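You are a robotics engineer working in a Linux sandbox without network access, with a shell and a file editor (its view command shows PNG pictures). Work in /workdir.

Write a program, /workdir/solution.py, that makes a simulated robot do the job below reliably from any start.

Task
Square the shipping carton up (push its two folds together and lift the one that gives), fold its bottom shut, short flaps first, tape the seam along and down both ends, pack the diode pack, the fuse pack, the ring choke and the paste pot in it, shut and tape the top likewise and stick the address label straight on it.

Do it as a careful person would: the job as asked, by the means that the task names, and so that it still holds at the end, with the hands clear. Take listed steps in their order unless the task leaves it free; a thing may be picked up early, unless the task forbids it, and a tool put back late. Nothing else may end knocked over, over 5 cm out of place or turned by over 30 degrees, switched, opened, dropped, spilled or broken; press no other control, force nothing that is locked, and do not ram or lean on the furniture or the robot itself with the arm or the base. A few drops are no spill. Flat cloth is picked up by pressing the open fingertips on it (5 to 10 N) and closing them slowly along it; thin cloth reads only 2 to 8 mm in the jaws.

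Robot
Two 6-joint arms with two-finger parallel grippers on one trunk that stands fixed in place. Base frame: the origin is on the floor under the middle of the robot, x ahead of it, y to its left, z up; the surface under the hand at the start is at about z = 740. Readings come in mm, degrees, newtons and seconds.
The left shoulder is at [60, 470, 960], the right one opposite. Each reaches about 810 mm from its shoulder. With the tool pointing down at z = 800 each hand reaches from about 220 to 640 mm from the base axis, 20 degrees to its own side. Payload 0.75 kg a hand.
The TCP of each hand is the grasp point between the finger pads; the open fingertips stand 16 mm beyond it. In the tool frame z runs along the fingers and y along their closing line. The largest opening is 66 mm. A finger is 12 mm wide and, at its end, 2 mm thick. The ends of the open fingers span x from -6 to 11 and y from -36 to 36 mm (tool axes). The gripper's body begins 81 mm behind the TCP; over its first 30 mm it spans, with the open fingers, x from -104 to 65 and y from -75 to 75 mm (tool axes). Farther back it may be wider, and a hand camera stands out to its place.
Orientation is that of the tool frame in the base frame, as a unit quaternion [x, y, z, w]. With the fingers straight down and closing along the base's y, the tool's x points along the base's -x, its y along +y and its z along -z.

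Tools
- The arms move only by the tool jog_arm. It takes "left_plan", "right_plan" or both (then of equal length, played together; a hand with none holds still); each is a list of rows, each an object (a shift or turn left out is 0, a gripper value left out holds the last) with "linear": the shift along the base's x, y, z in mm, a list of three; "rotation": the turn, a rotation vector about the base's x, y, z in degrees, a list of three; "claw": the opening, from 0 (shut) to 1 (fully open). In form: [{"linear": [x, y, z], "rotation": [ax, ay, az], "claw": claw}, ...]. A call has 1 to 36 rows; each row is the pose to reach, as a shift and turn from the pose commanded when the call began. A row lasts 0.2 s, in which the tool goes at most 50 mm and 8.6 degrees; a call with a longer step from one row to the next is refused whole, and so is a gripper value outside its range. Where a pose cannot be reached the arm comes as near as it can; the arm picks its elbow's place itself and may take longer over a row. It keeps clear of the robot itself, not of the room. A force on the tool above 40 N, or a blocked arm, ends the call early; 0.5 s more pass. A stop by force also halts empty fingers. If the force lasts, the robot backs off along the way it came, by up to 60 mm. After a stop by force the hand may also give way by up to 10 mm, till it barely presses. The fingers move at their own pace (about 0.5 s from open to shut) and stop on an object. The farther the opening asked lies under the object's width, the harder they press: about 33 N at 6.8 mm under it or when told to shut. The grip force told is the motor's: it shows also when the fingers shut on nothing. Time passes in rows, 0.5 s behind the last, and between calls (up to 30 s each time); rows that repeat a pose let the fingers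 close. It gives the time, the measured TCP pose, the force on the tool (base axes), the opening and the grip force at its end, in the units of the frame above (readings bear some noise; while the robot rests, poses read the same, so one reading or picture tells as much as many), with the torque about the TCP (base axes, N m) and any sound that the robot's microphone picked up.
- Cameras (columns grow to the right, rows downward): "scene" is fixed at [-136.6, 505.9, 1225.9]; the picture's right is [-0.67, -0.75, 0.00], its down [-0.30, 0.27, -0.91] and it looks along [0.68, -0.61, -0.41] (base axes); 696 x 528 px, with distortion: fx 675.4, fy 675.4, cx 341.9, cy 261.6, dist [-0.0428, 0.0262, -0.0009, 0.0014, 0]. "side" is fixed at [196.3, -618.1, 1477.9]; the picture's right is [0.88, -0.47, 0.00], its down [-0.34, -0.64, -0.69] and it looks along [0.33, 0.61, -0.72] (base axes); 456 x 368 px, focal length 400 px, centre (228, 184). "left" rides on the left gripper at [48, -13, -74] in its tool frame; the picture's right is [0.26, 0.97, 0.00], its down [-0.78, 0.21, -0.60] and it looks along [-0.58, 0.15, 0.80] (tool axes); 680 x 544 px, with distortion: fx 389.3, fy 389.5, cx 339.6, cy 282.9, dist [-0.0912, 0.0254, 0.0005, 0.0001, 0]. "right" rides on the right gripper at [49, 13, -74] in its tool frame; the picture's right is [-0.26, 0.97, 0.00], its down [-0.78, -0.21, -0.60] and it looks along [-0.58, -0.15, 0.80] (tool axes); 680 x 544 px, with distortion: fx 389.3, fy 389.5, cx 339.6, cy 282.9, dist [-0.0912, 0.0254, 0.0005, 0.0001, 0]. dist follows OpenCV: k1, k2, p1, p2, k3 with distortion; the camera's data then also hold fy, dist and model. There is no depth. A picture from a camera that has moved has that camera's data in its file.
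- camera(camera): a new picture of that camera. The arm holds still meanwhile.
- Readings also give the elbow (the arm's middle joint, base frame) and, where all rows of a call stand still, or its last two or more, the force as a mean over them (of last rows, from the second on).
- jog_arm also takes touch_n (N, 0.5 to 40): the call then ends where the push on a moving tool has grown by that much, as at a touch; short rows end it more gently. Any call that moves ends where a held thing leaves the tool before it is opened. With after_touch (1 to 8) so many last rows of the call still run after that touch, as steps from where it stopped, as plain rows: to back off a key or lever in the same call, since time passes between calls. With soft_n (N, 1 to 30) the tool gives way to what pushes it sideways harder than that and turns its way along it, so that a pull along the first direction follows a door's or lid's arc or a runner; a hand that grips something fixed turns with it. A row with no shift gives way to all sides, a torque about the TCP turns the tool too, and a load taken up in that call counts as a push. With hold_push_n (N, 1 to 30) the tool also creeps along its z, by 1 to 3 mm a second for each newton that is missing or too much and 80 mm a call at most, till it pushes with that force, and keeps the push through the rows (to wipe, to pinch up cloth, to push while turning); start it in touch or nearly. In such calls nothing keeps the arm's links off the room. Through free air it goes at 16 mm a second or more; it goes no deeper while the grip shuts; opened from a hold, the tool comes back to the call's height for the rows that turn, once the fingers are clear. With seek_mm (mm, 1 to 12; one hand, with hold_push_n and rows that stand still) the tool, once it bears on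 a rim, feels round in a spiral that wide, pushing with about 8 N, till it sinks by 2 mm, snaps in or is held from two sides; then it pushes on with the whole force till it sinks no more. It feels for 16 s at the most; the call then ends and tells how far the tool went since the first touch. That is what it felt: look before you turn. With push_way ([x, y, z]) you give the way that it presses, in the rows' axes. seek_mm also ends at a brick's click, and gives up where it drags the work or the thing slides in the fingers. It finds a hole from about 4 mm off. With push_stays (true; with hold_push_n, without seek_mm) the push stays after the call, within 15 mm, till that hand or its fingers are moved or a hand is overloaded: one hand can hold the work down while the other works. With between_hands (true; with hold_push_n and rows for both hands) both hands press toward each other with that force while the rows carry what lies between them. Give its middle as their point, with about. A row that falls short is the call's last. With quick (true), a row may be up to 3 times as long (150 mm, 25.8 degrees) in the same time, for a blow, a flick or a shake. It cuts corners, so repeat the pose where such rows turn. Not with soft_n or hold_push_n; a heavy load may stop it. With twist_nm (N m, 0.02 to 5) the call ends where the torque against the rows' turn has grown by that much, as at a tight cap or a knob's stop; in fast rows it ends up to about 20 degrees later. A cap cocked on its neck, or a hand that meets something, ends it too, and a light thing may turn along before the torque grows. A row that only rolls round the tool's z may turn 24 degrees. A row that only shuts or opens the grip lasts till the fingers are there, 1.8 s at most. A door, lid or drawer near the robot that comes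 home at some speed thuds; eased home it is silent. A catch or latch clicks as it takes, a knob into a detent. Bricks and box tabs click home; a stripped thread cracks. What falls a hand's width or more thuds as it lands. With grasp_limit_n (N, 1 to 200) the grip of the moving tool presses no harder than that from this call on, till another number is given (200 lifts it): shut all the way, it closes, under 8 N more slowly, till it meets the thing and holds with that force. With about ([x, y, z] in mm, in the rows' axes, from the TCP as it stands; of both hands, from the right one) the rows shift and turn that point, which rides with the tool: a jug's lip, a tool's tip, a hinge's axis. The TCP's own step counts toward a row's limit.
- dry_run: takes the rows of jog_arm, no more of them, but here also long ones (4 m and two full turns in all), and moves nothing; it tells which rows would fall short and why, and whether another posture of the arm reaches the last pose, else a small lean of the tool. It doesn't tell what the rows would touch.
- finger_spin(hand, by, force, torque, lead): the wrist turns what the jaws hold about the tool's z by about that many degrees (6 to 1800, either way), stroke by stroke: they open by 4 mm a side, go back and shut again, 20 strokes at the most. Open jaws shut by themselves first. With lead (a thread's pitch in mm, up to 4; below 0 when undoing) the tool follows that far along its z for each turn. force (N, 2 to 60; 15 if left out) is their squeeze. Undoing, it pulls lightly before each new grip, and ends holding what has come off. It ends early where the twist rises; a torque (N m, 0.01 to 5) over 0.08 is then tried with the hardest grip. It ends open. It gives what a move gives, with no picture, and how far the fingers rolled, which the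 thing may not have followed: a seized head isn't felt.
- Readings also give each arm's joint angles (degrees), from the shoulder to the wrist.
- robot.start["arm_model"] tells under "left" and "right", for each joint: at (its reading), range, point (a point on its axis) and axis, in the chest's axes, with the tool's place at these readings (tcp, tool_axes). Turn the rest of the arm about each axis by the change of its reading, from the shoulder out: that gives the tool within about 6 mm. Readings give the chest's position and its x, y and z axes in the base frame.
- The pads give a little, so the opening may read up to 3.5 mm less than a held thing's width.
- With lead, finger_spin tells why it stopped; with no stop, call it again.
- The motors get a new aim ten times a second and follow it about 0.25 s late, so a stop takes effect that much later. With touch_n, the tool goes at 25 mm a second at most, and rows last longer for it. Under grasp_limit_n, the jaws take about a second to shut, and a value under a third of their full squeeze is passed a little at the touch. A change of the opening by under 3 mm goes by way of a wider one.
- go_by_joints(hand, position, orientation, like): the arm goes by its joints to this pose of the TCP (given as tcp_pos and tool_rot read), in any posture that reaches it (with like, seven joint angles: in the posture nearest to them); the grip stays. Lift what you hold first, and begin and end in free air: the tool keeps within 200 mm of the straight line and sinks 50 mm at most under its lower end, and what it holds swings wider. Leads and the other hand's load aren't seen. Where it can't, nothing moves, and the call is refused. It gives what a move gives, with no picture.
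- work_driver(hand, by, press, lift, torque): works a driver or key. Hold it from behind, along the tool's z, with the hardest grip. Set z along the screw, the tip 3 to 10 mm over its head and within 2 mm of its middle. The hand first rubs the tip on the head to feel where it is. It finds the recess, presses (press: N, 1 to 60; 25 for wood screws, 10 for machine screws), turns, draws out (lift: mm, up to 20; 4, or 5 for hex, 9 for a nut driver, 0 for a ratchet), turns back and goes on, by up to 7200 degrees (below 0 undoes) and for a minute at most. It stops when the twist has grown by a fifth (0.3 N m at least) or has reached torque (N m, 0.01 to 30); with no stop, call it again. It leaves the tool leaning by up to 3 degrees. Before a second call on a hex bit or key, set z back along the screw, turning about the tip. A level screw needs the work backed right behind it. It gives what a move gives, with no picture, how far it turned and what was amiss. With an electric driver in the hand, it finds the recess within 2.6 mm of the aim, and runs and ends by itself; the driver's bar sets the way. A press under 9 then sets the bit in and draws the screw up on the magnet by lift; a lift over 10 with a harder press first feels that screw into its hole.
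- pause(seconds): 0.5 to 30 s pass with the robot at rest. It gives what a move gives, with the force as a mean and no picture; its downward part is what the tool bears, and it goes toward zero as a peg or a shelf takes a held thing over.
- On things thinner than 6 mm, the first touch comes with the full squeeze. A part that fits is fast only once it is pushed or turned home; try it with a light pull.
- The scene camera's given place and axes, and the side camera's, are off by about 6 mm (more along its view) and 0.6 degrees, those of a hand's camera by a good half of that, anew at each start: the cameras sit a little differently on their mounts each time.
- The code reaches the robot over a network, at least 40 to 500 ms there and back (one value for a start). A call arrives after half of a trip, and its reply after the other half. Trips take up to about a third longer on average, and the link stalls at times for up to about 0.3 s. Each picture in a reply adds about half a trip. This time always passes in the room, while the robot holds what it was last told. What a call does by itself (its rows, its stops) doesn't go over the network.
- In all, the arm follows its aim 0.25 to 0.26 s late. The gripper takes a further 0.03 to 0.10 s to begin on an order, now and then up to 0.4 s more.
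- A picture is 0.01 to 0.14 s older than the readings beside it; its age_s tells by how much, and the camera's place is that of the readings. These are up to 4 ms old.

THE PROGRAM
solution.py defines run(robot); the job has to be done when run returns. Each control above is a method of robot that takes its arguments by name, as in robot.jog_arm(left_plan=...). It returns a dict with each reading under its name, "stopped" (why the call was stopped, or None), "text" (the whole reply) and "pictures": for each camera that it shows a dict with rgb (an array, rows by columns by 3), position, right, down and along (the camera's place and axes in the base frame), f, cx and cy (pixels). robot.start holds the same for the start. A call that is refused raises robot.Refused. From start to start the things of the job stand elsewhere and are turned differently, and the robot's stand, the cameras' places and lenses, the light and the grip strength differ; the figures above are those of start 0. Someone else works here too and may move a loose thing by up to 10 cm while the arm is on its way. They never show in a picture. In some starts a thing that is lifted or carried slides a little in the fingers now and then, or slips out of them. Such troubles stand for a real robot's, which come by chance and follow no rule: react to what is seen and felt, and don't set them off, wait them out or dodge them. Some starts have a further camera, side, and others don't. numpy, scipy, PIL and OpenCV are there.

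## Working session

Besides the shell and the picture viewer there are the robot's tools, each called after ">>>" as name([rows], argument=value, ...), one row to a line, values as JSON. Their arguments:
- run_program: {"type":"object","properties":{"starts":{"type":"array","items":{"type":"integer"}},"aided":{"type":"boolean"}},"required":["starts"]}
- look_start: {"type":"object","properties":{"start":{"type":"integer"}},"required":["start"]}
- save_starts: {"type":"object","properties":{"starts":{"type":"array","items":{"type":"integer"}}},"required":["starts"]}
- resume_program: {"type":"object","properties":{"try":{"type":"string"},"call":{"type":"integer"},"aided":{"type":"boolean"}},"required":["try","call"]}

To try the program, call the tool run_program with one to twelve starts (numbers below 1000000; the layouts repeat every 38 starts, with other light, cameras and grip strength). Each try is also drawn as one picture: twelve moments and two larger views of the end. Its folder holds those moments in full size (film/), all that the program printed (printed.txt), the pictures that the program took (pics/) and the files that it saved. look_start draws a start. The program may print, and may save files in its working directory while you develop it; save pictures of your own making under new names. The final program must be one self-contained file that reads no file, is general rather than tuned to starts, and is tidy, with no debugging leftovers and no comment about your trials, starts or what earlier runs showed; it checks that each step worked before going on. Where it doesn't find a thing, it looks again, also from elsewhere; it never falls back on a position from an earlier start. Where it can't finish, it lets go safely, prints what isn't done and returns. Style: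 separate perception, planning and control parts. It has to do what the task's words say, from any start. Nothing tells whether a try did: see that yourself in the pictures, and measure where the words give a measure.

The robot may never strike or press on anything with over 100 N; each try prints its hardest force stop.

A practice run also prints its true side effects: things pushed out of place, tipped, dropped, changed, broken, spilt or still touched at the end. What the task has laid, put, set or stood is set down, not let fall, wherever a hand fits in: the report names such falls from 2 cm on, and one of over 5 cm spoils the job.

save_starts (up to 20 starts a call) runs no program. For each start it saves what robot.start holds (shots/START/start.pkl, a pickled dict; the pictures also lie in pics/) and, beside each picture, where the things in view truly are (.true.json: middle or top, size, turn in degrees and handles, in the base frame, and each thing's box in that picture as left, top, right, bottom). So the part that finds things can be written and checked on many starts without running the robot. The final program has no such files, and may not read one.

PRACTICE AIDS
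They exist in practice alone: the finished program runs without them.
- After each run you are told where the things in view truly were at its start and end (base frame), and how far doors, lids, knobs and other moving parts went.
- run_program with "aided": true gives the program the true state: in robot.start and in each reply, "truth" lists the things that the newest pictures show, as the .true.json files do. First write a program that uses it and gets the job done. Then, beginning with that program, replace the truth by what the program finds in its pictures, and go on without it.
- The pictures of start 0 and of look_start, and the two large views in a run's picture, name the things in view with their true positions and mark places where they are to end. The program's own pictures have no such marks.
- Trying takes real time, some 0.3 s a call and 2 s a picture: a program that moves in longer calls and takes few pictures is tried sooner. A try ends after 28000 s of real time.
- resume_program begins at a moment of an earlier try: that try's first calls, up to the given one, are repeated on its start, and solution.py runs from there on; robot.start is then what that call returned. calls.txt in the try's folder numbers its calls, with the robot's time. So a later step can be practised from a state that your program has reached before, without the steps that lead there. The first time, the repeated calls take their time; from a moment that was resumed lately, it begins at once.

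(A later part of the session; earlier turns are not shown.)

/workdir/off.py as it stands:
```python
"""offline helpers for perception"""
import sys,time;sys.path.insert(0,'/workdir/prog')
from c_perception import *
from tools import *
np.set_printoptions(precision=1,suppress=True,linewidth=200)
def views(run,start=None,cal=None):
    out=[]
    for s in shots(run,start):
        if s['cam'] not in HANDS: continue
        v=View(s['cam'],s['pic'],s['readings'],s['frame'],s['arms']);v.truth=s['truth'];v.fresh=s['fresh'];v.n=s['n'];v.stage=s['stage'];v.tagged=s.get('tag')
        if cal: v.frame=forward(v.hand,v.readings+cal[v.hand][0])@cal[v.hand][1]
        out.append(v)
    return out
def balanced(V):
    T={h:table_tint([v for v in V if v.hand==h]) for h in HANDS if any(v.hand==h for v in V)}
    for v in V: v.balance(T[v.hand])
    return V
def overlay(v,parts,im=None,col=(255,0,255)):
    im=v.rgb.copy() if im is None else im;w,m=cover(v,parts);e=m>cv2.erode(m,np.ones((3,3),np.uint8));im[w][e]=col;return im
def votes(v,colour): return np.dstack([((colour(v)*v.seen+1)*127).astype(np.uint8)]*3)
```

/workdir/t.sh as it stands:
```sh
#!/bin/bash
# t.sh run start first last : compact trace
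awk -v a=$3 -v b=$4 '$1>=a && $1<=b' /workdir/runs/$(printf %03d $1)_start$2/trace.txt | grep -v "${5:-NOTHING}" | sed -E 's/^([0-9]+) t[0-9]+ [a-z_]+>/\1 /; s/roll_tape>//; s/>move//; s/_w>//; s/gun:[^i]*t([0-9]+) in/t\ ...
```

```bash
cd /workdir; grep -n -i "gun\|roller" prog/d_stages.py prog/b_models.py prog/d_planning.py prog/e_control.py | cut -c1-200
```

```text
prog/d_stages.py:515:# ---- Taping. The roller runs toward the robot; a station is its place along the seam, its height
prog/d_stages.py:516:# above the top, and the gun's tilt toward the way it runs.
prog/d_stages.py:518:GUN_GRIP = pose(rot_y(4) @ axes_from(-Z, -X), (-197, 32, -11))     # the lean lets the roller bear on its whole width
prog/d_stages.py:520:NOSE = np.array([(ROLLER * cos(a), ROLLER * sin(a), -GUN_HALF) for a in range(0, 360, 10)])
prog/d_stages.py:523:def gun_on_nose(table, foot, yaw, pitch):
prog/d_stages.py:524:    """The gun with its handle raised by pitch and its roller on the bench."""
prog/d_stages.py:526:    return pose(rotation, np.append((foot + GUN_HALF * rotation[:, 2])[:2], table - (NOSE @ rotation.T)[:, 2].min()))
prog/d_stages.py:529:def plan_raising(scene, gun):
prog/d_stages.py:530:    """The gun would pivot in the jaws if lifted level, so it is drawn up on its nose; the tool takes the share of that way."""
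prog/d_stages.py:535:        return gun_on_nose(scene.table - bearing, (1 - drawn) * gun[:3, 3] + drawn * foot,
prog/d_stages.py:536:                           yaw_of(gun) + drawn * (yaw - yaw_of(gun)), 90 * share) @ GUN_GRIP
prog/d_stages.py:538:    options = [(np.linalg.norm((x, y) - gun[:2, 3]) / 60 + abs(yaw + 90) / 15, (np.array([x, y, 0]), yaw))
prog/d_stages.py:540:    load = moved_balls(inverse(GUN_GRIP), GUN_BALLS[GUN_BALLS[:, 0] < -60])
prog/d_stages.py:541:    return plan_hands(replace(scene, gun=None), [(share,) for share in (0, 0.25, 0.5, 0.75, 1)], None,
prog/d_stages.py:549:def gun_at(carton, along, height, tilt):
prog/d_stages.py:553:def gun_wrench(tool, force):
prog/d_stages.py:554:    """What the hand has to bear for the gun's weight and for a force at its roller."""
prog/d_stages.py:555:    gun, tcp, weight = tool @ inverse(GUN_GRIP), tool[:3, 3], GUN_WEIGHT * Z
prog/d_stages.py:556:    moment = np.cross(gun[:3, 3] - tcp, force) + np.cross(apply(gun, GUN_MIDDLE) - tcp, weight)
prog/d_stages.py:560:def roller_force(tool, moment, way):
prog/d_stages.py:561:    """How hard the roller presses that way, told by the moment about the fingers, which reads truest."""
prog/d_stages.py:562:    idle, loaded = (gun_wrench(tool, force)[3:] @ tool[:3, 2] for force in (0 * way, way))
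prog/d_stages.py:566:def gun_way(scene, start, goal, load):
prog/d_stages.py:567:    """Poses for straight moves, on which the gun keeps hanging as it does."""
prog/d_stages.py:583:        return shifted(gun_at(carton, along, height, 5 + share * (last_tilt - 5)) @ GUN_GRIP, -aside * carton.frame[:3, 1])
prog/d_stages.py:587:    gun = Wish('right', right, [(0, 64), (3, 58), (6, 52)], 22, LOADED_ELBOW, moved_balls(inverse(GUN_GRIP), GUN_BALLS), 0)
prog/d_stages.py:588:    return plan_hands(replace(scene, gun=None), stations, None, gun, touched=('carton',))
prog/d_stages.py:600:    gun = Wish('right', lambda _, *station: taping.tools['right'](*station), [(0, None)], 22,
prog/d_stages.py:601:               load=moved_balls(inverse(GUN_GRIP), GUN_BALLS), standoff=0)
prog/d_stages.py:602:    return plan_hands(replace(scene, gun=None), stations, [replace(carton, up=SHUT)] * len(stations), gun, Wish('left', left, options, gap))
prog/b_models.py:180:# The tape gun's frame lies in its roller: x from the handle to the nose, z along the roller.
prog/b_models.py:181:GUN_HALF = 29.0
prog/b_models.py:182:GUN_WEIGHT, GUN_MIDDLE = 5.0, np.array([-113, 43, 0.0])
prog/b_models.py:183:GUN_BLOCKS = (((-162, 4, -29), (-52, 114, 29)), ((-296, 20, -29), (-160, 44, 20)), ((-60, -14, -29), (14, 40, 35)))
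prog/b_models.py:184:GUN_BALLS = np.vstack([balls_in((-296, 21, -14), (-160, 43, 14), 13), balls_in((-60, -12, -29), (12, 12, 40), 12),
prog/b_models.py:187:ROLLER = 12.5
prog/b_models.py:208:    return moved_balls(inverse(grip), GUN_BALLS if size is None else balls_in(size * (-0.5, -0.5, 0), size * (0.5, 0.5, 1), 10))
prog/b_models.py:218:    gun: np.ndarray = None
prog/b_models.py:230:        if self.gun is not None:
prog/b_models.py:231:            found['gun'] = [block(self.gun, *extent) for extent in GUN_BLOCKS]
prog/b_models.py:260:        below = flat_pose(*frame[:2, 3], self.floor_at(frame[:3, 3]) + GUN_HALF * (name == 'gun'), atan2(-frame[0, 1], frame[1, 1]))
prog/e_control.py:94:        with_gun = self.held and self.held[0] == 'gun'
prog/e_control.py:95:        self.target, self.push = self.joints, gun_wrench(self.tool, 0 * Z) if with_gun else wrench()
```

```bash
cd /workdir; ./t.sh 72 4 655 678; echo; ./t.sh 72 4 236 284 | head -60
```

```text
655 fetch_gun |r [390 -533 753] e[-2 1 -1] F[0 0 2] g43.5/0 c[403 -205 787]y177t90 t0 tool[-51 20 -3] M-0.04
656 fetch_gun>settle |r [394 -534 755] e[2 -1 1] F[-7 0 2] g43.5/0 c[403 -206 787]y177t90 t0 tool[-47 20 -1] M0.08
657 fetch_gun>settle |r [392 -533 753] e[0 0 -1] F[5 0 -1] g43.5/0 c[403 -206 787]y177t90 t0 tool[-49 19 -3] M-0.07
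658 fetch_gun |r [391 -533 742] e[0 0 0] F[1 0 4] g43.5/0 c[403 -206 787]y177t90 t0 tool[-50 20 -15] M-0.05
659 fetch_gun>stay |r [390 -533 741] e[-1 1 -1] F[-3 0 3] g19.9/23 c[403 -206 787]y177t90 t0 tool[-51 20 -16] M0.00
660 fetch_gun>close>stay |r [390 -533 741] e[-1 1 -1] F[-3 0 3] g19.9/23 c[403 -206 787]y177t90 t0 tool[-51 20 -16] M0.01
661 fetch_gun |r [485 -404 856] e[2 -1 -1] F[-12 2 -1] g19.8/23 c[403 -206 787]y177t90 t35 tool[-50 18 -12] M0.10
662 fetch_gun |r [530 -493 952] e[1 0 -1] F[-8 5 0] g19.8/23 c[403 -206 787]y177t90 t91 tool[-52 16 -10] M0.12
663 fetch_gun |r [531 -493 997] e[1 0 -1] F[4 -1 -11] g19.8/23 c[403 -206 787]y177t90 t92 tool[-52 16 -9] M0.11
664 move |r [554 -225 999] e[1 2 3] F[-11 0 -1] g19.8/23 c[403 -206 787]y177t90 t92 tool[-53 16 -9] M0.10
665 roll |r [553 -114 1000] e[0 3 4] F[-12 -4 -1] g19.8/23 c[403 -206 787]y177t90 t91 tool[-53 15 -9] M0.05
666 settle |r [555 -119 995] e[1 -2 -1] F[-5 -1 -1] g19.8/23 c[403 -206 787]y177t90 t92 tool[-52 15 -9] M0.12
667 settle |r [554 -119 994] e[1 -2 -2] F[2 0 -7] g19.8/23 c[403 -206 787]y177t90 t92 tool[-52 16 -9] M0.11
668 settle |r [553 -116 994] e[0 1 -2] F[2 0 -7] g19.8/23 c[403 -206 787]y177t90 t92 tool[-53 16 -9] M0.12
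669 press>roll |r [536 -117 991] e[1 -1 -5] F[10 3 -10] g20.0/23 c[403 -206 787]y177t90 t92 tool[-52 16 -9] M-0.65
670 press>roll |r [534 -116 991] e[0 0 -5] F[8 1 -10] g20.8/23 c[403 -206 787]y177t90 t92 tool[-53 18 -9] M-0.73 heard: rip
671 press>roll |r [533 -115 991] e[-1 1 -4] F[11 2 -9] g20.5/23 c[403 -206 787]y177t90 t92 tool[-53 19 -9] M-0.82
672 lay>roll |r [533 -112 1026] e[-1 4 -6] F[9 1 -11] g20.9/23 c[403 -206 787]y177t90 t92 tool[-53 20 -8] M-0.69 heard: rip
673 roll |r [511 -114 1055] e[1 0 -6] F[14 4 -10] g19.9/23 c[403 -206 787]y177t90 t93 tool[-55 16 -7] M0.07
674 roll |r [510 -114 1049] e[0 1 0] F[4 1 9] g19.8/23 c[403 -206 787]y177t90 t93 tool[-54 16 -8] M0.18 heard: snap, rip
675 lay_top><genexpr>>lay>roll |r [470 -115 1050] e[2 -2 1] F[9 1 1] g19.8/23 c[403 -206 787]y177t90 t93 tool[-54 16 -8] M-0.05 heard: rip, rip
676 withdraw |r [470 -114 1090] e[0 1 -5] F[3 0 -11] g19.8/23 c[403 -206 787]y177t90 t93 tool[-54 15 -8] M0.13
677 withdraw>return_gun |r [529 -493 999] e[0 0 1] F[-8 5 -1] g19.8/23 c[403 -206 787]y177t90 t93 tool[-54 16 -9] M0.04 heard: snap
678 withdraw>return_gun |r [491 -394 863] e[-1 4 -1] F[14 -2 -6] g19.8/23 c[403 -206 787]y177t90 t38 tool[-51 18 -12] M0.16

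236 fetch_gun |r [528 -494 952] e[-1 -1 -1] F[-8 4 0] g19.9/23 c[401 -216 856]y-1t90 t90 tool[-55 16 -12] M0.11
237 fetch_gun |r [529 -494 996] e[0 -1 -2] F[2 -1 -11] g19.9/23 c[401 -216 856]y-1t90 t90 tool[-55 16 -12] M0.10
238 move |r [558 -230 1065] e[-2 2 3] F[-11 -1 -3] g19.9/23 c[401 -216 856]y-1t90 t90 tool[-55 15 -11] M0.08
239 roll |r [557 -121 1067] e[0 1 4] F[-11 -4 -2] g19.9/23 c[401 -216 856]y-1t90 t90 tool[-55 15 -11] M0.05
240 settle |r [558 -122 1062] e[1 -1 0] F[0 1 -1] g19.9/23 c[401 -216 856]y-1t90 t90 tool[-56 15 -11] M0.18
241 press>roll |r [540 -123 1056] e[2 -1 -7] F[19 5 -8] g20.1/23 c[401 -216 856]y-1t90 t90 tool[-55 17 -11] M-0.63
242 press>roll |r [540 -123 1056] e[2 -1 -6] F[12 1 -8] g20.0/23 c[401 -216 856]y-1t90 t90 tool[-56 18 -11] M-0.76
243 press>roll |r [539 -121 1056] e[0 0 -6] F[10 1 -9] g20.4/23 c[401 -216 856]y-1t90 t90 tool[-55 19 -11] M-0.76
244 press>roll |r [537 -120 1056] e[-1 1 -6] F[9 1 -8] g21.1/23 c[401 -216 856]y-1t90 t90 tool[-55 21 -11] M-0.77
245 press>roll |r [536 -119 1056] e[-2 2 -6] F[11 1 -10] g21.4/23 c[401 -216 856]y-1t90 t90 tool[-55 22 -11] M-0.80
246 press>roll |r [536 -119 1056] e[-2 3 -6] F[16 2 -8] g21.3/23 c[401 -216 856]y-1t90 t90 tool[-54 22 -11] M-0.89
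247 lay>roll |r [537 -116 1090] e[-1 5 -10] F[8 1 -11] g21.7/24 c[401 -216 856]y-1t90 t89 tool[-54 23 -10] M-0.77 heard: rip, rip
248 roll |r [516 -120 1121] e[1 0 -6] F[15 4 -5] g19.8/23 c[401 -216 856]y-1t90 t91 tool[-58 15 -10] M0.12
249 roll |r [513 -121 1121] e[-1 0 6] F[-2 0 12] g19.8/23 c[401 -216 856]y-1t90 t91 tool[-58 15 -11] M0.26 heard: rip
250 lay_top><genexpr>>lay>roll |r [474 -123 1121] e[2 -3 0] F[10 2 4] g19.8/23 c[401 -217 856]y-1t90 t90 tool[-57 16 -11] M-0.06 heard: rip
251 lay_top><genexpr>>lay>roll |r [430 -122 1121] e[3 -2 0] F[10 2 5] g19.8/23 c[401 -217 856]y-1t90 t90 tool[-57 15 -12] M-0.06 heard: rip
252 lift_off |l [355 -142 916] e[-2 2 -3] F[2 -6 -4] g65.9/0 c[401 -216 856]y-1t90 t90 tool[-57 16 -12] M-0.06 heard: rip
253 lift_off |l [346 -143 954] e[0 1 -4] F[1 -2 -4] g65.9/0 c[401 -216 856]y-1t90 t90 tool[-57 15 -12] M-0.06
255 press_top>travel |l [398 -94 939] e[-1 0 1] F[-9 11 0] g0.2/18 c[401 -216 856]y-1t90 t90 tool[-57 16 -12] M-0.00
256 press_top |l [397 -93 907] e[-1 0 -1] F[3 -4 17] g0.2/18 c[401 -218 856]y-1t90 t90 tool[-57 15 -12] M0.03
257 lay_top><genexpr>>lay>roll |r [369 -120 1121] e[2 -2 0] F[8 2 4] g19.8/23 c[401 -218 856]y-1t90 t90 tool[-57 16 -12] M-0.08 heard: rip, rip, rip
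258 lay_top><genexpr>>lay>roll |r [309 -120 1121] e[2 -3 0] F[6 2 3] g19.8/23 c[401 -218 856]y-1t90 t90 tool[-57 16 -13] M-0.20 heard: rip, rip
259 roll |r [302 -116 1122] e[1 0 -6] F[10 4 -7] g19.8/23 c[401 -218 856]y-1t90 t89 tool[-56 15 -13] M0.08
261 roll |r [110 -113 1006] e[-1 0 -6] F[0 0 3] g19.8/23 c[401 -218 856]y-1t90 t87 tool[-56 17 -13] M0.34
262 lay_near_end>roll |r [110 -113 1003] e[0 0 -5] F[1 1 4] g19.8/23 c[401 -218 856]y-1t90 t87 tool[-56 17 -13] M0.35
263 lay_near_end>press>roll |r [126 -113 1005] e[1 0 -4] F[-6 -4 -4] g20.1/23 c[401 -218 856]y-1t90 t89 tool[-55 15 -14] M0.68
264 lay_near_end>press>roll |r [132 -113 1004] e[6 0 -5] F[-4 -3 -5] g20.9/23 c[401 -218 856]y-1t90 t90 tool[-56 12 -18] M0.75
265 lay_near_end>press>roll |r [133 -113 1005] e[7 0 -4] F[-5 -4 -4] g21.3/23 c[401 -218 856]y-1t90 t91 tool[-56 9 -18] M0.89 heard: rip
266 lay_near_end>roll |r [134 -115 995] e[8 -2 -4] F[-2 1 4] g21.4/23 c[401 -218 856]y-1t90 t91 tool[-56 9 -19] M0.83
267 lay_near_end>roll |r [133 -115 985] e[8 -2 -4] F[-2 1 3] g21.4/23 c[401 -218 856]y-1t90 t91 tool[-57 9 -19] M0.81
268 lay_near_end>roll |r [133 -115 976] e[8 -2 -4] F[-2 2 4] g21.4/23 c[401 -218 856]y-1t90 t91 tool[-56 9 -19] M0.86
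269 lay_near_end>roll |r [246 -117 1060] e[2 -1 -1] F[-2 0 -9] g21.2/23 c[401 -218 856]y-1t90 t89 tool[-57 7 -18] M0.20 heard: snap
270 lay_near_end>roll |r [211 -114 1069] e[1 1 -4] F[9 6 -9] g20.9/23 c[401 -218 856]y-1t90 t92 tool[-60 10 -11] M0.10
271 roll |r [232 -116 1164] e[0 0 -4] F[2 2 -10] g20.0/23 c[401 -218 856]y-1t90 t94 tool[-60 14 -8] M0.18
272 lift_off |l [398 -92 914] e[0 1 -6] F[3 -2 -5] g0.2/18 c[401 -217 856]y-1t90 t94 tool[-61 14 -8] M0.16
273 lift_off |l [399 -93 954] e[0 1 -3] F[2 -3 -5] g0.2/18 c[401 -217 856]y-1t90 t94 tool[-60 14 -8] M0.15
274 return_gun |r [531 -494 997] e[1 -1 -1] F[-7 5 0] g19.8/23 c[401 -217 856]y-1t90 t95 tool[-60 15 -7] M0.03
275 return_gun |r [486 -393 859] e[0 3 -4] F[14 0 -5] g19.7/22 c[401 -217 856]y-1t90 t36 tool[-56 18 -15] M0.16
276 return_gun |r [380 -528 740] e[0 1 -2] F[3 0 11] g19.5/23 c[401 -217 856]y-1t90 t1 tool[-58 20 -19] M-0.04
277 return_gun>stay |r [378 -534 740] e[-2 -5 -2] F[0 -2 13] g43.6/0 c[401 -217 856]y-1t90 t0 tool[-58 25 -17] M-0.11
278 return_gun>leave |r [386 -531 819] e[1 1 -3] F[2 -1 -6] g44.7/0 c[401 -217 856]y-1t90 t0 tool[-57 20 62] M0.05
279 return_gun>find>look>travel |r [331 -512 971] e[-2 0 -3] F[4 -1 -1] g66.0/0 c[401 -217 856]y-1t90 
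281 see>see_carton>look>travel |l [320 27 1099] e[0 1 -1] F[7 -8 1] g65.8/0 c[401 -217 856]y-1t90 
283 see>see_carton>look>travel |r [272 -272 1107] e[1 -1 0] F[1 1 -4] g66.0/0 c[401 -217 856]y-1t90 
```

```bash
cd /workdir; ls runs/072_start4 runs/072_start4/film; ./t.sh 72 4 722 738; ./t.sh 72 4 772 784;  ./t.sh 72 4 824 836; ./t.sh 72 4 878 908
```

```text
runs/072_start4:
calls.txt
film
film.png
out.txt
pics
printed.txt
shots.pkl
solution.py
states.pkl
trace.txt

runs/072_start4/film:
00_0s.png
01_65s.png
02_113s.png
03_205s.png
04_344s.png
05_541s.png
06_746s.png
07_1023s.png
08_1263s.png
09_1561s.png
10_1826s.png
11_2247s.png
722 fetch_gun |r [529 -494 953] e[-1 -1 0] F[-8 4 2] g19.5/23 c[403 -207 787]y177t90 t90 tool[-56 15 -13] M0.17
723 fetch_gun |r [529 -494 996] e[0 -1 -2] F[3 -2 -11] g19.5/23 c[403 -207 787]y177t90 t91 tool[-57 16 -13] M0.11
724 move |r [552 -228 997] e[-2 1 1] F[-11 -1 0] g19.5/23 c[403 -207 787]y177t90 t90 tool[-56 16 -12] M0.05
725 roll |r [553 -118 997] e[-2 2 1] F[-11 -4 -1] g19.5/23 c[403 -207 787]y177t90 t90 tool[-56 15 -12] M0.03
726 settle |r [558 -122 996] e[3 -3 0] F[-8 -2 -1] g19.5/23 c[403 -207 787]y177t90 t91 tool[-57 15 -11] M0.10
727 settle |r [556 -120 995] e[1 0 -1] F[9 3 -6] g19.5/23 c[403 -207 787]y177t90 t91 tool[-56 15 -12] M0.17
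728 settle |r [553 -120 993] e[-1 -1 -3] F[3 1 -8] g19.5/23 c[403 -207 787]y177t90 t91 tool[-56 15 -12] M0.14
729 press>roll |r [536 -119 992] e[0 -1 -4] F[18 2 -12] g19.8/23 c[403 -207 787]y177t90 t91 tool[-56 17 -12] M-0.66
730 press>roll |r [535 -118 992] e[-1 0 -4] F[15 3 -11] g20.1/23 c[403 -207 787]y177t90 t91 tool[-56 19 -12] M-0.76
731 press>roll |r [534 -118 993] e[-2 0 -3] F[10 1 -10] g20.2/23 c[403 -207 787]y177t90 t91 tool[-57 19 -11] M-0.75 heard: rip
732 press>roll |r [533 -117 992] e[-3 2 -3] F[15 2 -10] g21.0/23 c[403 -207 787]y177t90 t91 tool[-56 20 -12] M-0.77
733 press>roll |r [532 -116 993] e[-4 3 -3] F[17 2 -11] g21.2/24 c[403 -207 787]y177t90 t90 tool[-56 22 -12] M-0.81
734 lay>roll |r [532 -113 1026] e[-4 6 -7] F[7 0 -11] g21.3/23 c[403 -207 787]y177t90 t90 tool[-56 22 -11] M-0.74 heard: snap, rip, rip
735 withdraw |r [575 -110 1027] e[-2 0 1] F[-14 -4 -2] g19.5/23 c[403 -207 787]y177t90 t94 tool[-60 15 -9] M0.08
736 withdraw>return_gun |r [528 -495 998] e[-2 -2 0] F[0 -1 -1] g19.5/23 c[403 -207 787]y177t90 t94 tool[-60 16 -8] M0.09 heard: snap
737 withdraw>return_gun |r [491 -393 862] e[-1 4 -2] F[13 -1 -5] g19.5/23 c[404 -207 787]y177t90 t36 tool[-56 17 -16] M0.13
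738 withdraw>return_gun |r [388 -531 740] e[-3 1 -2] F[5 0 2] g19.5/23 c[404 -207 787]y177t90 t1 tool[-57 20 -19] M0.03
772 fetch_gun |r [530 -497 997] e[1 -4 -2] F[2 -1 -10] g19.9/23 c[403 -207 787]y177t90 t93 tool[-52 16 -9] M0.09
773 move |r [554 -225 997] e[-2 3 1] F[-11 -1 -2] g19.9/23 c[403 -207 787]y177t90 t93 tool[-53 16 -8] M0.08
774 roll |r [555 -118 1000] e[0 0 4] F[-12 -3 -1] g19.9/23 c[403 -207 787]y177t90 t92 tool[-53 15 -8] M0.05
775 settle |r [555 -117 996] e[-1 0 0] F[-11 -2 0] g19.9/23 c[403 -207 787]y177t90 t93 tool[-52 15 -8] M0.09
776 press>roll |r [538 -119 989] e[2 -2 -7] F[18 3 -10] g20.3/23 c[403 -207 787]y177t90 t93 tool[-53 17 -8] M-0.70
777 press>roll |r [538 -119 989] e[2 -2 -6] F[7 0 -10] g20.0/23 c[403 -207 787]y177t90 t93 tool[-53 18 -8] M-0.72 heard: rip
778 press>roll |r [537 -117 990] e[0 -1 -6] F[10 1 -11] g20.8/23 c[403 -207 787]y177t90 t93 tool[-53 18 -8] M-0.79
779 lay>roll |r [538 -114 1025] e[1 3 -8] F[7 0 -12] g20.7/23 c[403 -207 787]y177t90 t93 tool[-53 20 -8] M-0.64
780 roll |r [515 -115 1053] e[2 1 -8] F[14 4 -10] g19.7/23 c[403 -207 787]y177t90 t94 tool[-54 16 -7] M0.05
781 roll |r [513 -116 1050] e[1 0 1] F[-6 -1 11] g19.6/23 c[404 -207 787]y177t90 t94 tool[-54 15 -8] M0.23 heard: snap, rip
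782 lay_top><genexpr>>lay>roll |r [475 -117 1050] e[4 -3 0] F[10 3 1] g19.6/23 c[403 -207 787]y177t90 t93 tool[-54 15 -8] M-0.01 heard: rip, rip
783 withdraw |r [477 -116 1089] e[2 1 -5] F[2 1 -10] g19.6/23 c[404 -207 787]y177t90 t93 tool[-54 16 -9] M0.14
784 withdraw>return_gun |r [531 -495 996] e[2 -2 -2] F[-7 6 -1] g19.6/23 c[404 -207 787]y177t90 t93 tool[-54 16 -8] M0.05 heard: snap
824 move |r [554 -227 998] e[-1 1 2] F[-11 -1 -1] g19.9/23 c[404 -206 787]y177t90 t91 tool[-53 16 -11] M0.08
825 roll |r [555 -117 997] e[-1 1 1] F[-12 -3 -1] g19.9/23 c[404 -206 787]y177t90 t91 tool[-53 15 -11] M0.09
826 settle |r [558 -120 997] e[2 -2 1] F[-11 -2 -1] g19.8/23 c[404 -206 787]y177t90 t91 tool[-53 15 -10] M0.13
827 settle |r [557 -120 995] e[1 -2 -1] F[9 1 -7] g19.8/23 c[404 -206 787]y177t90 t91 tool[-53 15 -10] M0.10
828 settle |r [556 -118 994] e[0 0 -1] F[6 2 -7] g19.8/23 c[404 -206 787]y177t90 t91 tool[-53 14 -10] M0.11
829 press>roll |r [537 -117 992] e[0 0 -4] F[9 2 -10] g20.1/23 c[404 -206 787]y177t90 t91 tool[-53 16 -10] M-0.67
830 press>roll |r [537 -117 992] e[0 0 -4] F[12 2 -11] g20.3/23 c[404 -206 787]y177t90 t91 tool[-53 17 -10] M-0.78 heard: rip
831 lay>roll |r [537 -115 1028] e[0 2 -5] F[7 -1 -12] g20.4/24 c[404 -206 787]y177t90 t91 tool[-53 18 -10] M-0.68
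832 roll |r [514 -114 1056] e[0 2 -5] F[14 4 -10] g19.9/23 c[404 -206 787]y177t90 t91 tool[-55 16 -10] M0.11
833 roll |r [511 -114 1049] e[-2 2 0] F[0 0 8] g19.9/23 c[404 -206 787]y177t90 t92 tool[-54 15 -10] M0.21 heard: snap, rip
834 lay_top><genexpr>>lay>roll |r [472 -114 1049] e[1 -1 0] F[10 3 2] g19.9/22 c[404 -206 787]y177t90 t91 tool[-54 15 -11] M-0.06 heard: rip, rip
835 withdraw |r [471 -113 1090] e[-1 1 -5] F[3 0 -11] g19.9/23 c[404 -206 787]y177t90 t91 tool[-54 15 -11] M0.11
836 withdraw>return_gun |r [529 -495 1000] e[0 -2 1] F[-8 5 -2] g19.9/23 c[404 -206 787]y177t90 t91 tool[-54 15 -11] M0.06 heard: snap
878 settle |r [557 -122 994] e[0 -1 -2] F[-11 -3 0] g19.9/23 c[404 -207 787]y177t90 t91 tool[-52 15 -10] M0.14
879 settle |r [557 -119 995] e[0 1 -1] F[-2 -2 -8] g19.9/23 c[404 -207 787]y177t90 t91 tool[-51 15 -9] M0.10
880 press>roll |r [539 -119 991] e[1 0 -5] F[17 4 -11] g20.2/23 c[404 -207 787]y177t90 t92 tool[-52 17 -9] M-0.68
881 press>roll |r [537 -119 991] e[-1 0 -5] F[6 1 -9] g20.3/23 c[404 -207 787]y177t90 t92 tool[-52 18 -10] M-0.66
882 press>roll |r [537 -118 992] e[-1 1 -4] F[12 1 -11] g20.6/23 c[404 -207 787]y177t90 t92 tool[-52 19 -9] M-0.78 heard: rip
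883 lay>roll |r [536 -114 1026] e[-2 5 -7] F[9 1 -12] g21.2/24 c[404 -207 787]y177t90 t92 tool[-51 20 -9] M-0.61 heard: rip
884 roll |r [516 -116 1054] e[2 1 -7] F[10 4 -8] g19.9/23 c[404 -207 787]y177t90 t92 tool[-54 16 -8] M0.09
885 roll |r [513 -117 1049] e[-1 1 0] F[-2 -1 8] g19.5/23 c[404 -207 787]y177t90 t93 tool[-54 16 -10] M0.24 heard: rip
886 lay_top><genexpr>>lay>roll |r [474 -116 1049] e[2 -2 0] F[9 2 3] g19.5/23 c[404 -207 787]y177t90 t92 tool[-54 16 -9] M-0.06 heard: rip, rip
887 lay_top><genexpr>>lay>roll |r [429 -113 1049] e[2 -1 0] F[8 2 2] g19.5/23 c[404 -207 787]y177t90 t92 tool[-54 15 -10] M-0.06 heard: rip, rip
888 lift_off |l [354 -134 849] e[-1 0 -4] F[4 -10 -4] g65.9/0 c[404 -207 787]y177t90 t92 tool[-54 16 -10] M-0.04
889 lift_off |l [346 -132 887] e[1 1 -4] F[2 -7 -5] g65.9/0 c[404 -207 787]y177t90 t92 tool[-54 16 -10] M-0.05
891 press_top>travel |l [399 -86 869] e[0 -1 -2] F[-5 7 2] g0.0/17 c[404 -207 787]y177t90 t92 tool[-54 16 -10] M-0.01
892 press_top |l [397 -82 838] e[-2 3 -3] F[-5 8 18] g0.0/18 c[404 -207 787]y177t90 t92 tool[-54 15 -10] M0.05
893 lay_top><genexpr>>lay>roll |r [369 -108 1049] e[0 0 0] F[8 2 2] g19.5/23 c[404 -207 787]y177t90 t92 tool[-53 15 -9] M-0.09 heard: rip, rip
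894 lay_top><genexpr>>lay>roll |r [313 -105 1049] e[2 -1 0] F[6 3 0] g19.5/23 c[404 -207 787]y177t90 t91 tool[-53 16 -10] M-0.14 heard: rip, rip
895 roll |r [306 -103 1058] e[0 1 -3] F[5 4 -9] g19.5/23 c[404 -207 787]y177t90 t91 tool[-53 15 -10] M0.17
896 roll |r [137 -92 974] e[-2 1 -4] F[1 2 4] g19.5/23 c[404 -207 787]y177t90 t89 tool[-52 17 -10] M0.37
897 lay_near_end>roll |r [137 -92 969] e[-1 1 -3] F[1 1 2] g19.5/22 c[404 -207 787]y177t90 t89 tool[-52 17 -11] M0.33
898 lay_near_end>press>roll |r [157 -92 968] e[3 2 -4] F[-2 -3 -4] g20.2/23 c[404 -207 787]y177t90 t89 tool[-52 16 -11] M0.64
899 lay_near_end>press>roll |r [158 -92 968] e[4 2 -4] F[-4 -2 -5] g20.4/23 c[404 -207 787]y177t90 t90 tool[-53 14 -12] M0.78
900 lay_near_end>press>roll |r [162 -93 968] e[8 1 -4] F[-4 0 -4] g21.7/23 c[404 -207 787]y177t90 t90 tool[-54 10 -12] M0.88
901 lay_near_end>roll |r [165 -94 960] e[10 0 -2] F[-5 -3 3] g22.1/23 c[404 -207 787]y177t90 t91 tool[-56 8 -11] M0.91
902 lay_near_end>roll |r [166 -94 950] e[12 0 -2] F[-4 -3 3] g22.4/23 c[404 -207 787]y177t90 t91 tool[-55 7 -12] M0.93
903 lay_near_end>roll |r [167 -95 941] e[13 -1 -2] F[-8 -2 4] g22.5/23 c[404 -207 787]y177t90 t91 tool[-55 6 -12] M0.92
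904 withdraw |r [120 -89 939] e[-2 1 -2] F[2 3 -14] g22.7/23 c[404 -207 787]y177t90 t91 tool[-55 7 -12] M0.34
905 withdraw |r [119 -134 935] e[0 1 -5] F[0 4 2] g22.6/23 c[404 -207 787]y177t90 t90 tool[-56 6 -13] M0.35
906 withdraw |r [121 -134 981] e[1 1 -3] F[1 0 -14] g22.6/24 c[404 -207 787]y177t90 t91 tool[-56 7 -12] M0.28
907 withdraw |r [120 -134 1028] e[0 1 -2] F[1 1 -13] g22.6/23 c[404 -207 787]y177t90 t91 tool[-56 7 -13] M0.31
```

```bash
cd /workdir; sed -n 512,625p prog/d_stages.py; cat sv.py | head -60
```

```text
                      Wish('right', on_flap(carton, LONG_FLAP['right'], 56), stances((0, -25, 25), (35, 28, 42))))


# ---- Taping. The roller runs toward the robot; a station is its place along the seam, its height
# above the top, and the gun's tilt toward the way it runs.

GUN_GRIP = pose(rot_y(4) @ axes_from(-Z, -X), (-197, 32, -11))     # the lean lets the roller bear on its whole width
HANDLE_GAP = 20.7                                                   # jaws that sit well on the handle shut closer than this
NOSE = np.array([(ROLLER * cos(a), ROLLER * sin(a), -GUN_HALF) for a in range(0, 360, 10)])


def gun_on_nose(table, foot, yaw, pitch):
    """The gun with its handle raised by pitch and its roller on the bench."""
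    rotation = rot_z(yaw) @ rot_y(pitch)
    return pose(rotation, np.append((foot + GUN_HALF * rotation[:, 2])[:2], table - (NOSE @ rotation.T)[:, 2].min()))


def plan_raising(scene, gun):
    """The gun would pivot in the jaws if lifted level, so it is drawn up on its nose; the tool takes the share of that way."""
    def tool(value, share):
        foot, yaw = value
        drawn = np.interp(share, (0.07, 0.75), (0, 1))
        bearing = np.interp(share, (0, 0.2, 0.65, 1), (0, 3.5, 3.5, 0))
        return gun_on_nose(scene.table - bearing, (1 - drawn) * gun[:3, 3] + drawn * foot,
                           yaw_of(gun) + drawn * (yaw - yaw_of(gun)), 90 * share) @ GUN_GRIP

    options = [(np.linalg.norm((x, y) - gun[:2, 3]) / 60 + abs(yaw + 90) / 15, (np.array([x, y, 0]), yaw))
               for x in (400, 450, 500) for y in (-380, -430, -480, -530) for yaw in (-90, -110, -70)]
    load = moved_balls(inverse(GUN_GRIP), GUN_BALLS[GUN_BALLS[:, 0] < -60])
    return plan_hands(replace(scene, gun=None), [(share,) for share in (0, 0.25, 0.5, 0.75, 1)], None,
                      Wish('right', tool, options, 30, 54, load, 0), touched=('table',))


def seam_frame(carton):
    return carton.frame @ flat_pose(0, 0, OUTER[2], 180)


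def gun_at(carton, along, height, tilt):
    return seam_frame(carton) @ pose(rot_z(90) @ rot_y(90) @ rot_z(tilt), (along, 0, height))


def gun_wrench(tool, force):
    """What the hand has to bear for the gun's weight and for a force at its roller."""
    gun, tcp, weight = tool @ inverse(GUN_GRIP), tool[:3, 3], GUN_WEIGHT * Z
    moment = np.cross(gun[:3, 3] - tcp, force) + np.cross(apply(gun, GUN_MIDDLE) - tcp, weight)
    return np.append(force + 1.4 * weight, moment / 1000)


def roller_force(tool, moment, way):
    """How hard the roller presses that way, told by the moment about the fingers, which reads truest."""
    idle, loaded = (gun_wrench(tool, force)[3:] @ tool[:3, 2] for force in (0 * way, way))
    return (-moment @ tool[:3, 2] - idle) / (loaded - idle)


def gun_way(scene, start, goal, load):
    """Poses for straight moves, on which the gun keeps hanging as it does."""
    def tool(corners_, leg, share):
        return blend(corners_[leg], corners_[leg + 1], share)

    top = max(start[2, 3], goal[2, 3])
    options = [(rise / 30 + abs(late - 0.5) * 2, (start, shifted(via, Z * (top + rise - via[2, 3])), goal)) for rise in (0, 40, 80)
               for late in (0, 0.5, 1) for via in (blend(start, goal, late), pose(blend(start, goal, 0.5)[:3, :3], (start[0, 3], goal[1, 3], 0)),
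                                                   pose(blend(start, goal, 0.5)[:3, :3], (goal[0, 3], start[1, 3], 0)))]
    samples = [(0, 0.33), (0, 0.67), (0, 1), (1, 0.33), (1, 0.67)]
    _, best = Reach('right', scene.blocks(), gap=22, load=load, elbow=54).best(tool, samples, options)
    return [best(0, 1), goal]


def plan_taping(scene, carton):
    """The right hand's tool takes a station and the share of the last tilt; the left one presses and braces."""
    def right(last_tilt, along, height, share, aside=0):
        return shifted(gun_at(carton, along, height, 5 + share * (last_tilt - 5)) @ GUN_GRIP, -aside * carton.frame[:3, 1])

    stations = [(-140, -45, 0, 110), (-135, -45, 0), (-112, 24, 0), (-5, 13, 0), (94, 13, 0.1), (118, 20, 1),
                (131, 8, 1), (116, -46, 1), (150, -30, 0.3), (170, 60, 0.1)]
    gun = Wish('right', right, [(0, 64), (3, 58), (6, 52)], 22, LOADED_ELBOW, moved_balls(inverse(GUN_GRIP), GUN_BALLS), 0)
    return plan_hands(replace(scene, gun=None), stations, None, gun, touched=('carton',))


def plan_pressing(scene, carton, taping, bracing):
    """The left hand straddles the seam until the tape holds, then braces the carton beside the seam."""
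    spot, gap = ((-10, 52), 0) if bracing else ((-52, 0), FULL_GAP)
    stations = [(-5, 13, 0), (45, 13, 0.05), (94, 13, 0.1), (116, -46, 1)] if bracing else [(-112, 24, 0), (-5, 13, 0)]

    def left(stance, *_):
        return carton.frame @ touching(stance, np.append(spot, OUTER[2]), Z)

    options = stances((90, 70, 110), (45, 38, 52), (180, 120, -120, 0)) if bracing else stances((140, 125, 160), (38, 30, 46), (180, 0))
    gun = Wish('right', lambda _, *station: taping.tools['right'](*station), [(0, None)], 22,
               load=moved_balls(inverse(GUN_GRIP), GUN_BALLS), standoff=0)
    return plan_hands(replace(scene, gun=None), stations, [replace(carton, up=SHUT)] * len(stations), gun, Wish('left', left, options, gap))


def plan_shutting(scene, carton, left):
    """The right hand straddles the seam and shuts both long flaps, so that the left one can take the pose left."""
    def right(stance, height):
        return carton.frame @ touching(stance, np.array([58, 0, OUTER[2] + height]), Z)

    return plan_hands(scene, [(0,), (25,), (48,), (70,)], None, Wish('left', lambda *_: left, [(0, None)], FULL_GAP, standoff=0),
                      Wish('right', right, stances((0, 180), (0, 10, 20), (0, 180)), FULL_GAP, standoff=0))


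def taping_scores(scene, carton):
    taping = plan_taping(scene, carton)
    yield taping.score
    for bracing in (True, False):
        pressing = plan_pressing(scene, carton, taping, bracing)
        yield pressing.score + 4
    yield plan_shutting(scene, carton, pressing.tools['left']()).score + 4


def long_flap_scores(scene, carton):
    yield room_score(scene, carton)
    yield from taping_scores(scene, carton)
"""sv.py run start first last [scale]: the pictures of those calls with the believed carton drawn in"""
from off import *
import b_models
def rich(x):
    if isinstance(x,tuple) and len(x)==3 and isinstance(x[0],str) and x[0]=='@':
        o=object.__new__(getattr(b_models,x[1])); vars(o).update({k:rich(v) for k,v in x[2].items()}); return o
    if isinstance(x,dict): return {k:rich(v) for k,v in x.items()}
    return x
def load(run,start,a=0,b=1e9):
    out=[]
    for s in pickle.load(open(rundir(run,start)+'/shots.pkl','rb')):
        if a<=s['n']<=b:
            s['pic']['rgb']=cv2.imdecode(s['pic'].pop('jpg'),1)
            v=View(s['cam'],s['pic'],s['readings'],s['frame'],s['arms']);v.truth=s['truth'];v.n=s['n'];v.stage=s['stage'];v.tag=s['tag'];v.scene=rich(pickle.loads(s['scene']));v.fresh=s['fresh']
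            if s['tint'] is not None: v.balance(s['tint'])
            out.append(v)
    return out
def drawn(v,c=None):
    im=v.rgb.copy();c=c or v.scene.carton
    if c is not None: overlay(v,[corners(b) for b in c.blocks()],im)
    return tag(im,f'{v.n} {v.tag[-28:]}')
if __name__=='__main__':
    a=sys.argv[1:];V=load(*map(int,a[:4]));mont([drawn(v) for v in V],min(len(V),3),'tmp/a.png',float(a[4]) if len(a)>4 else .6)
```

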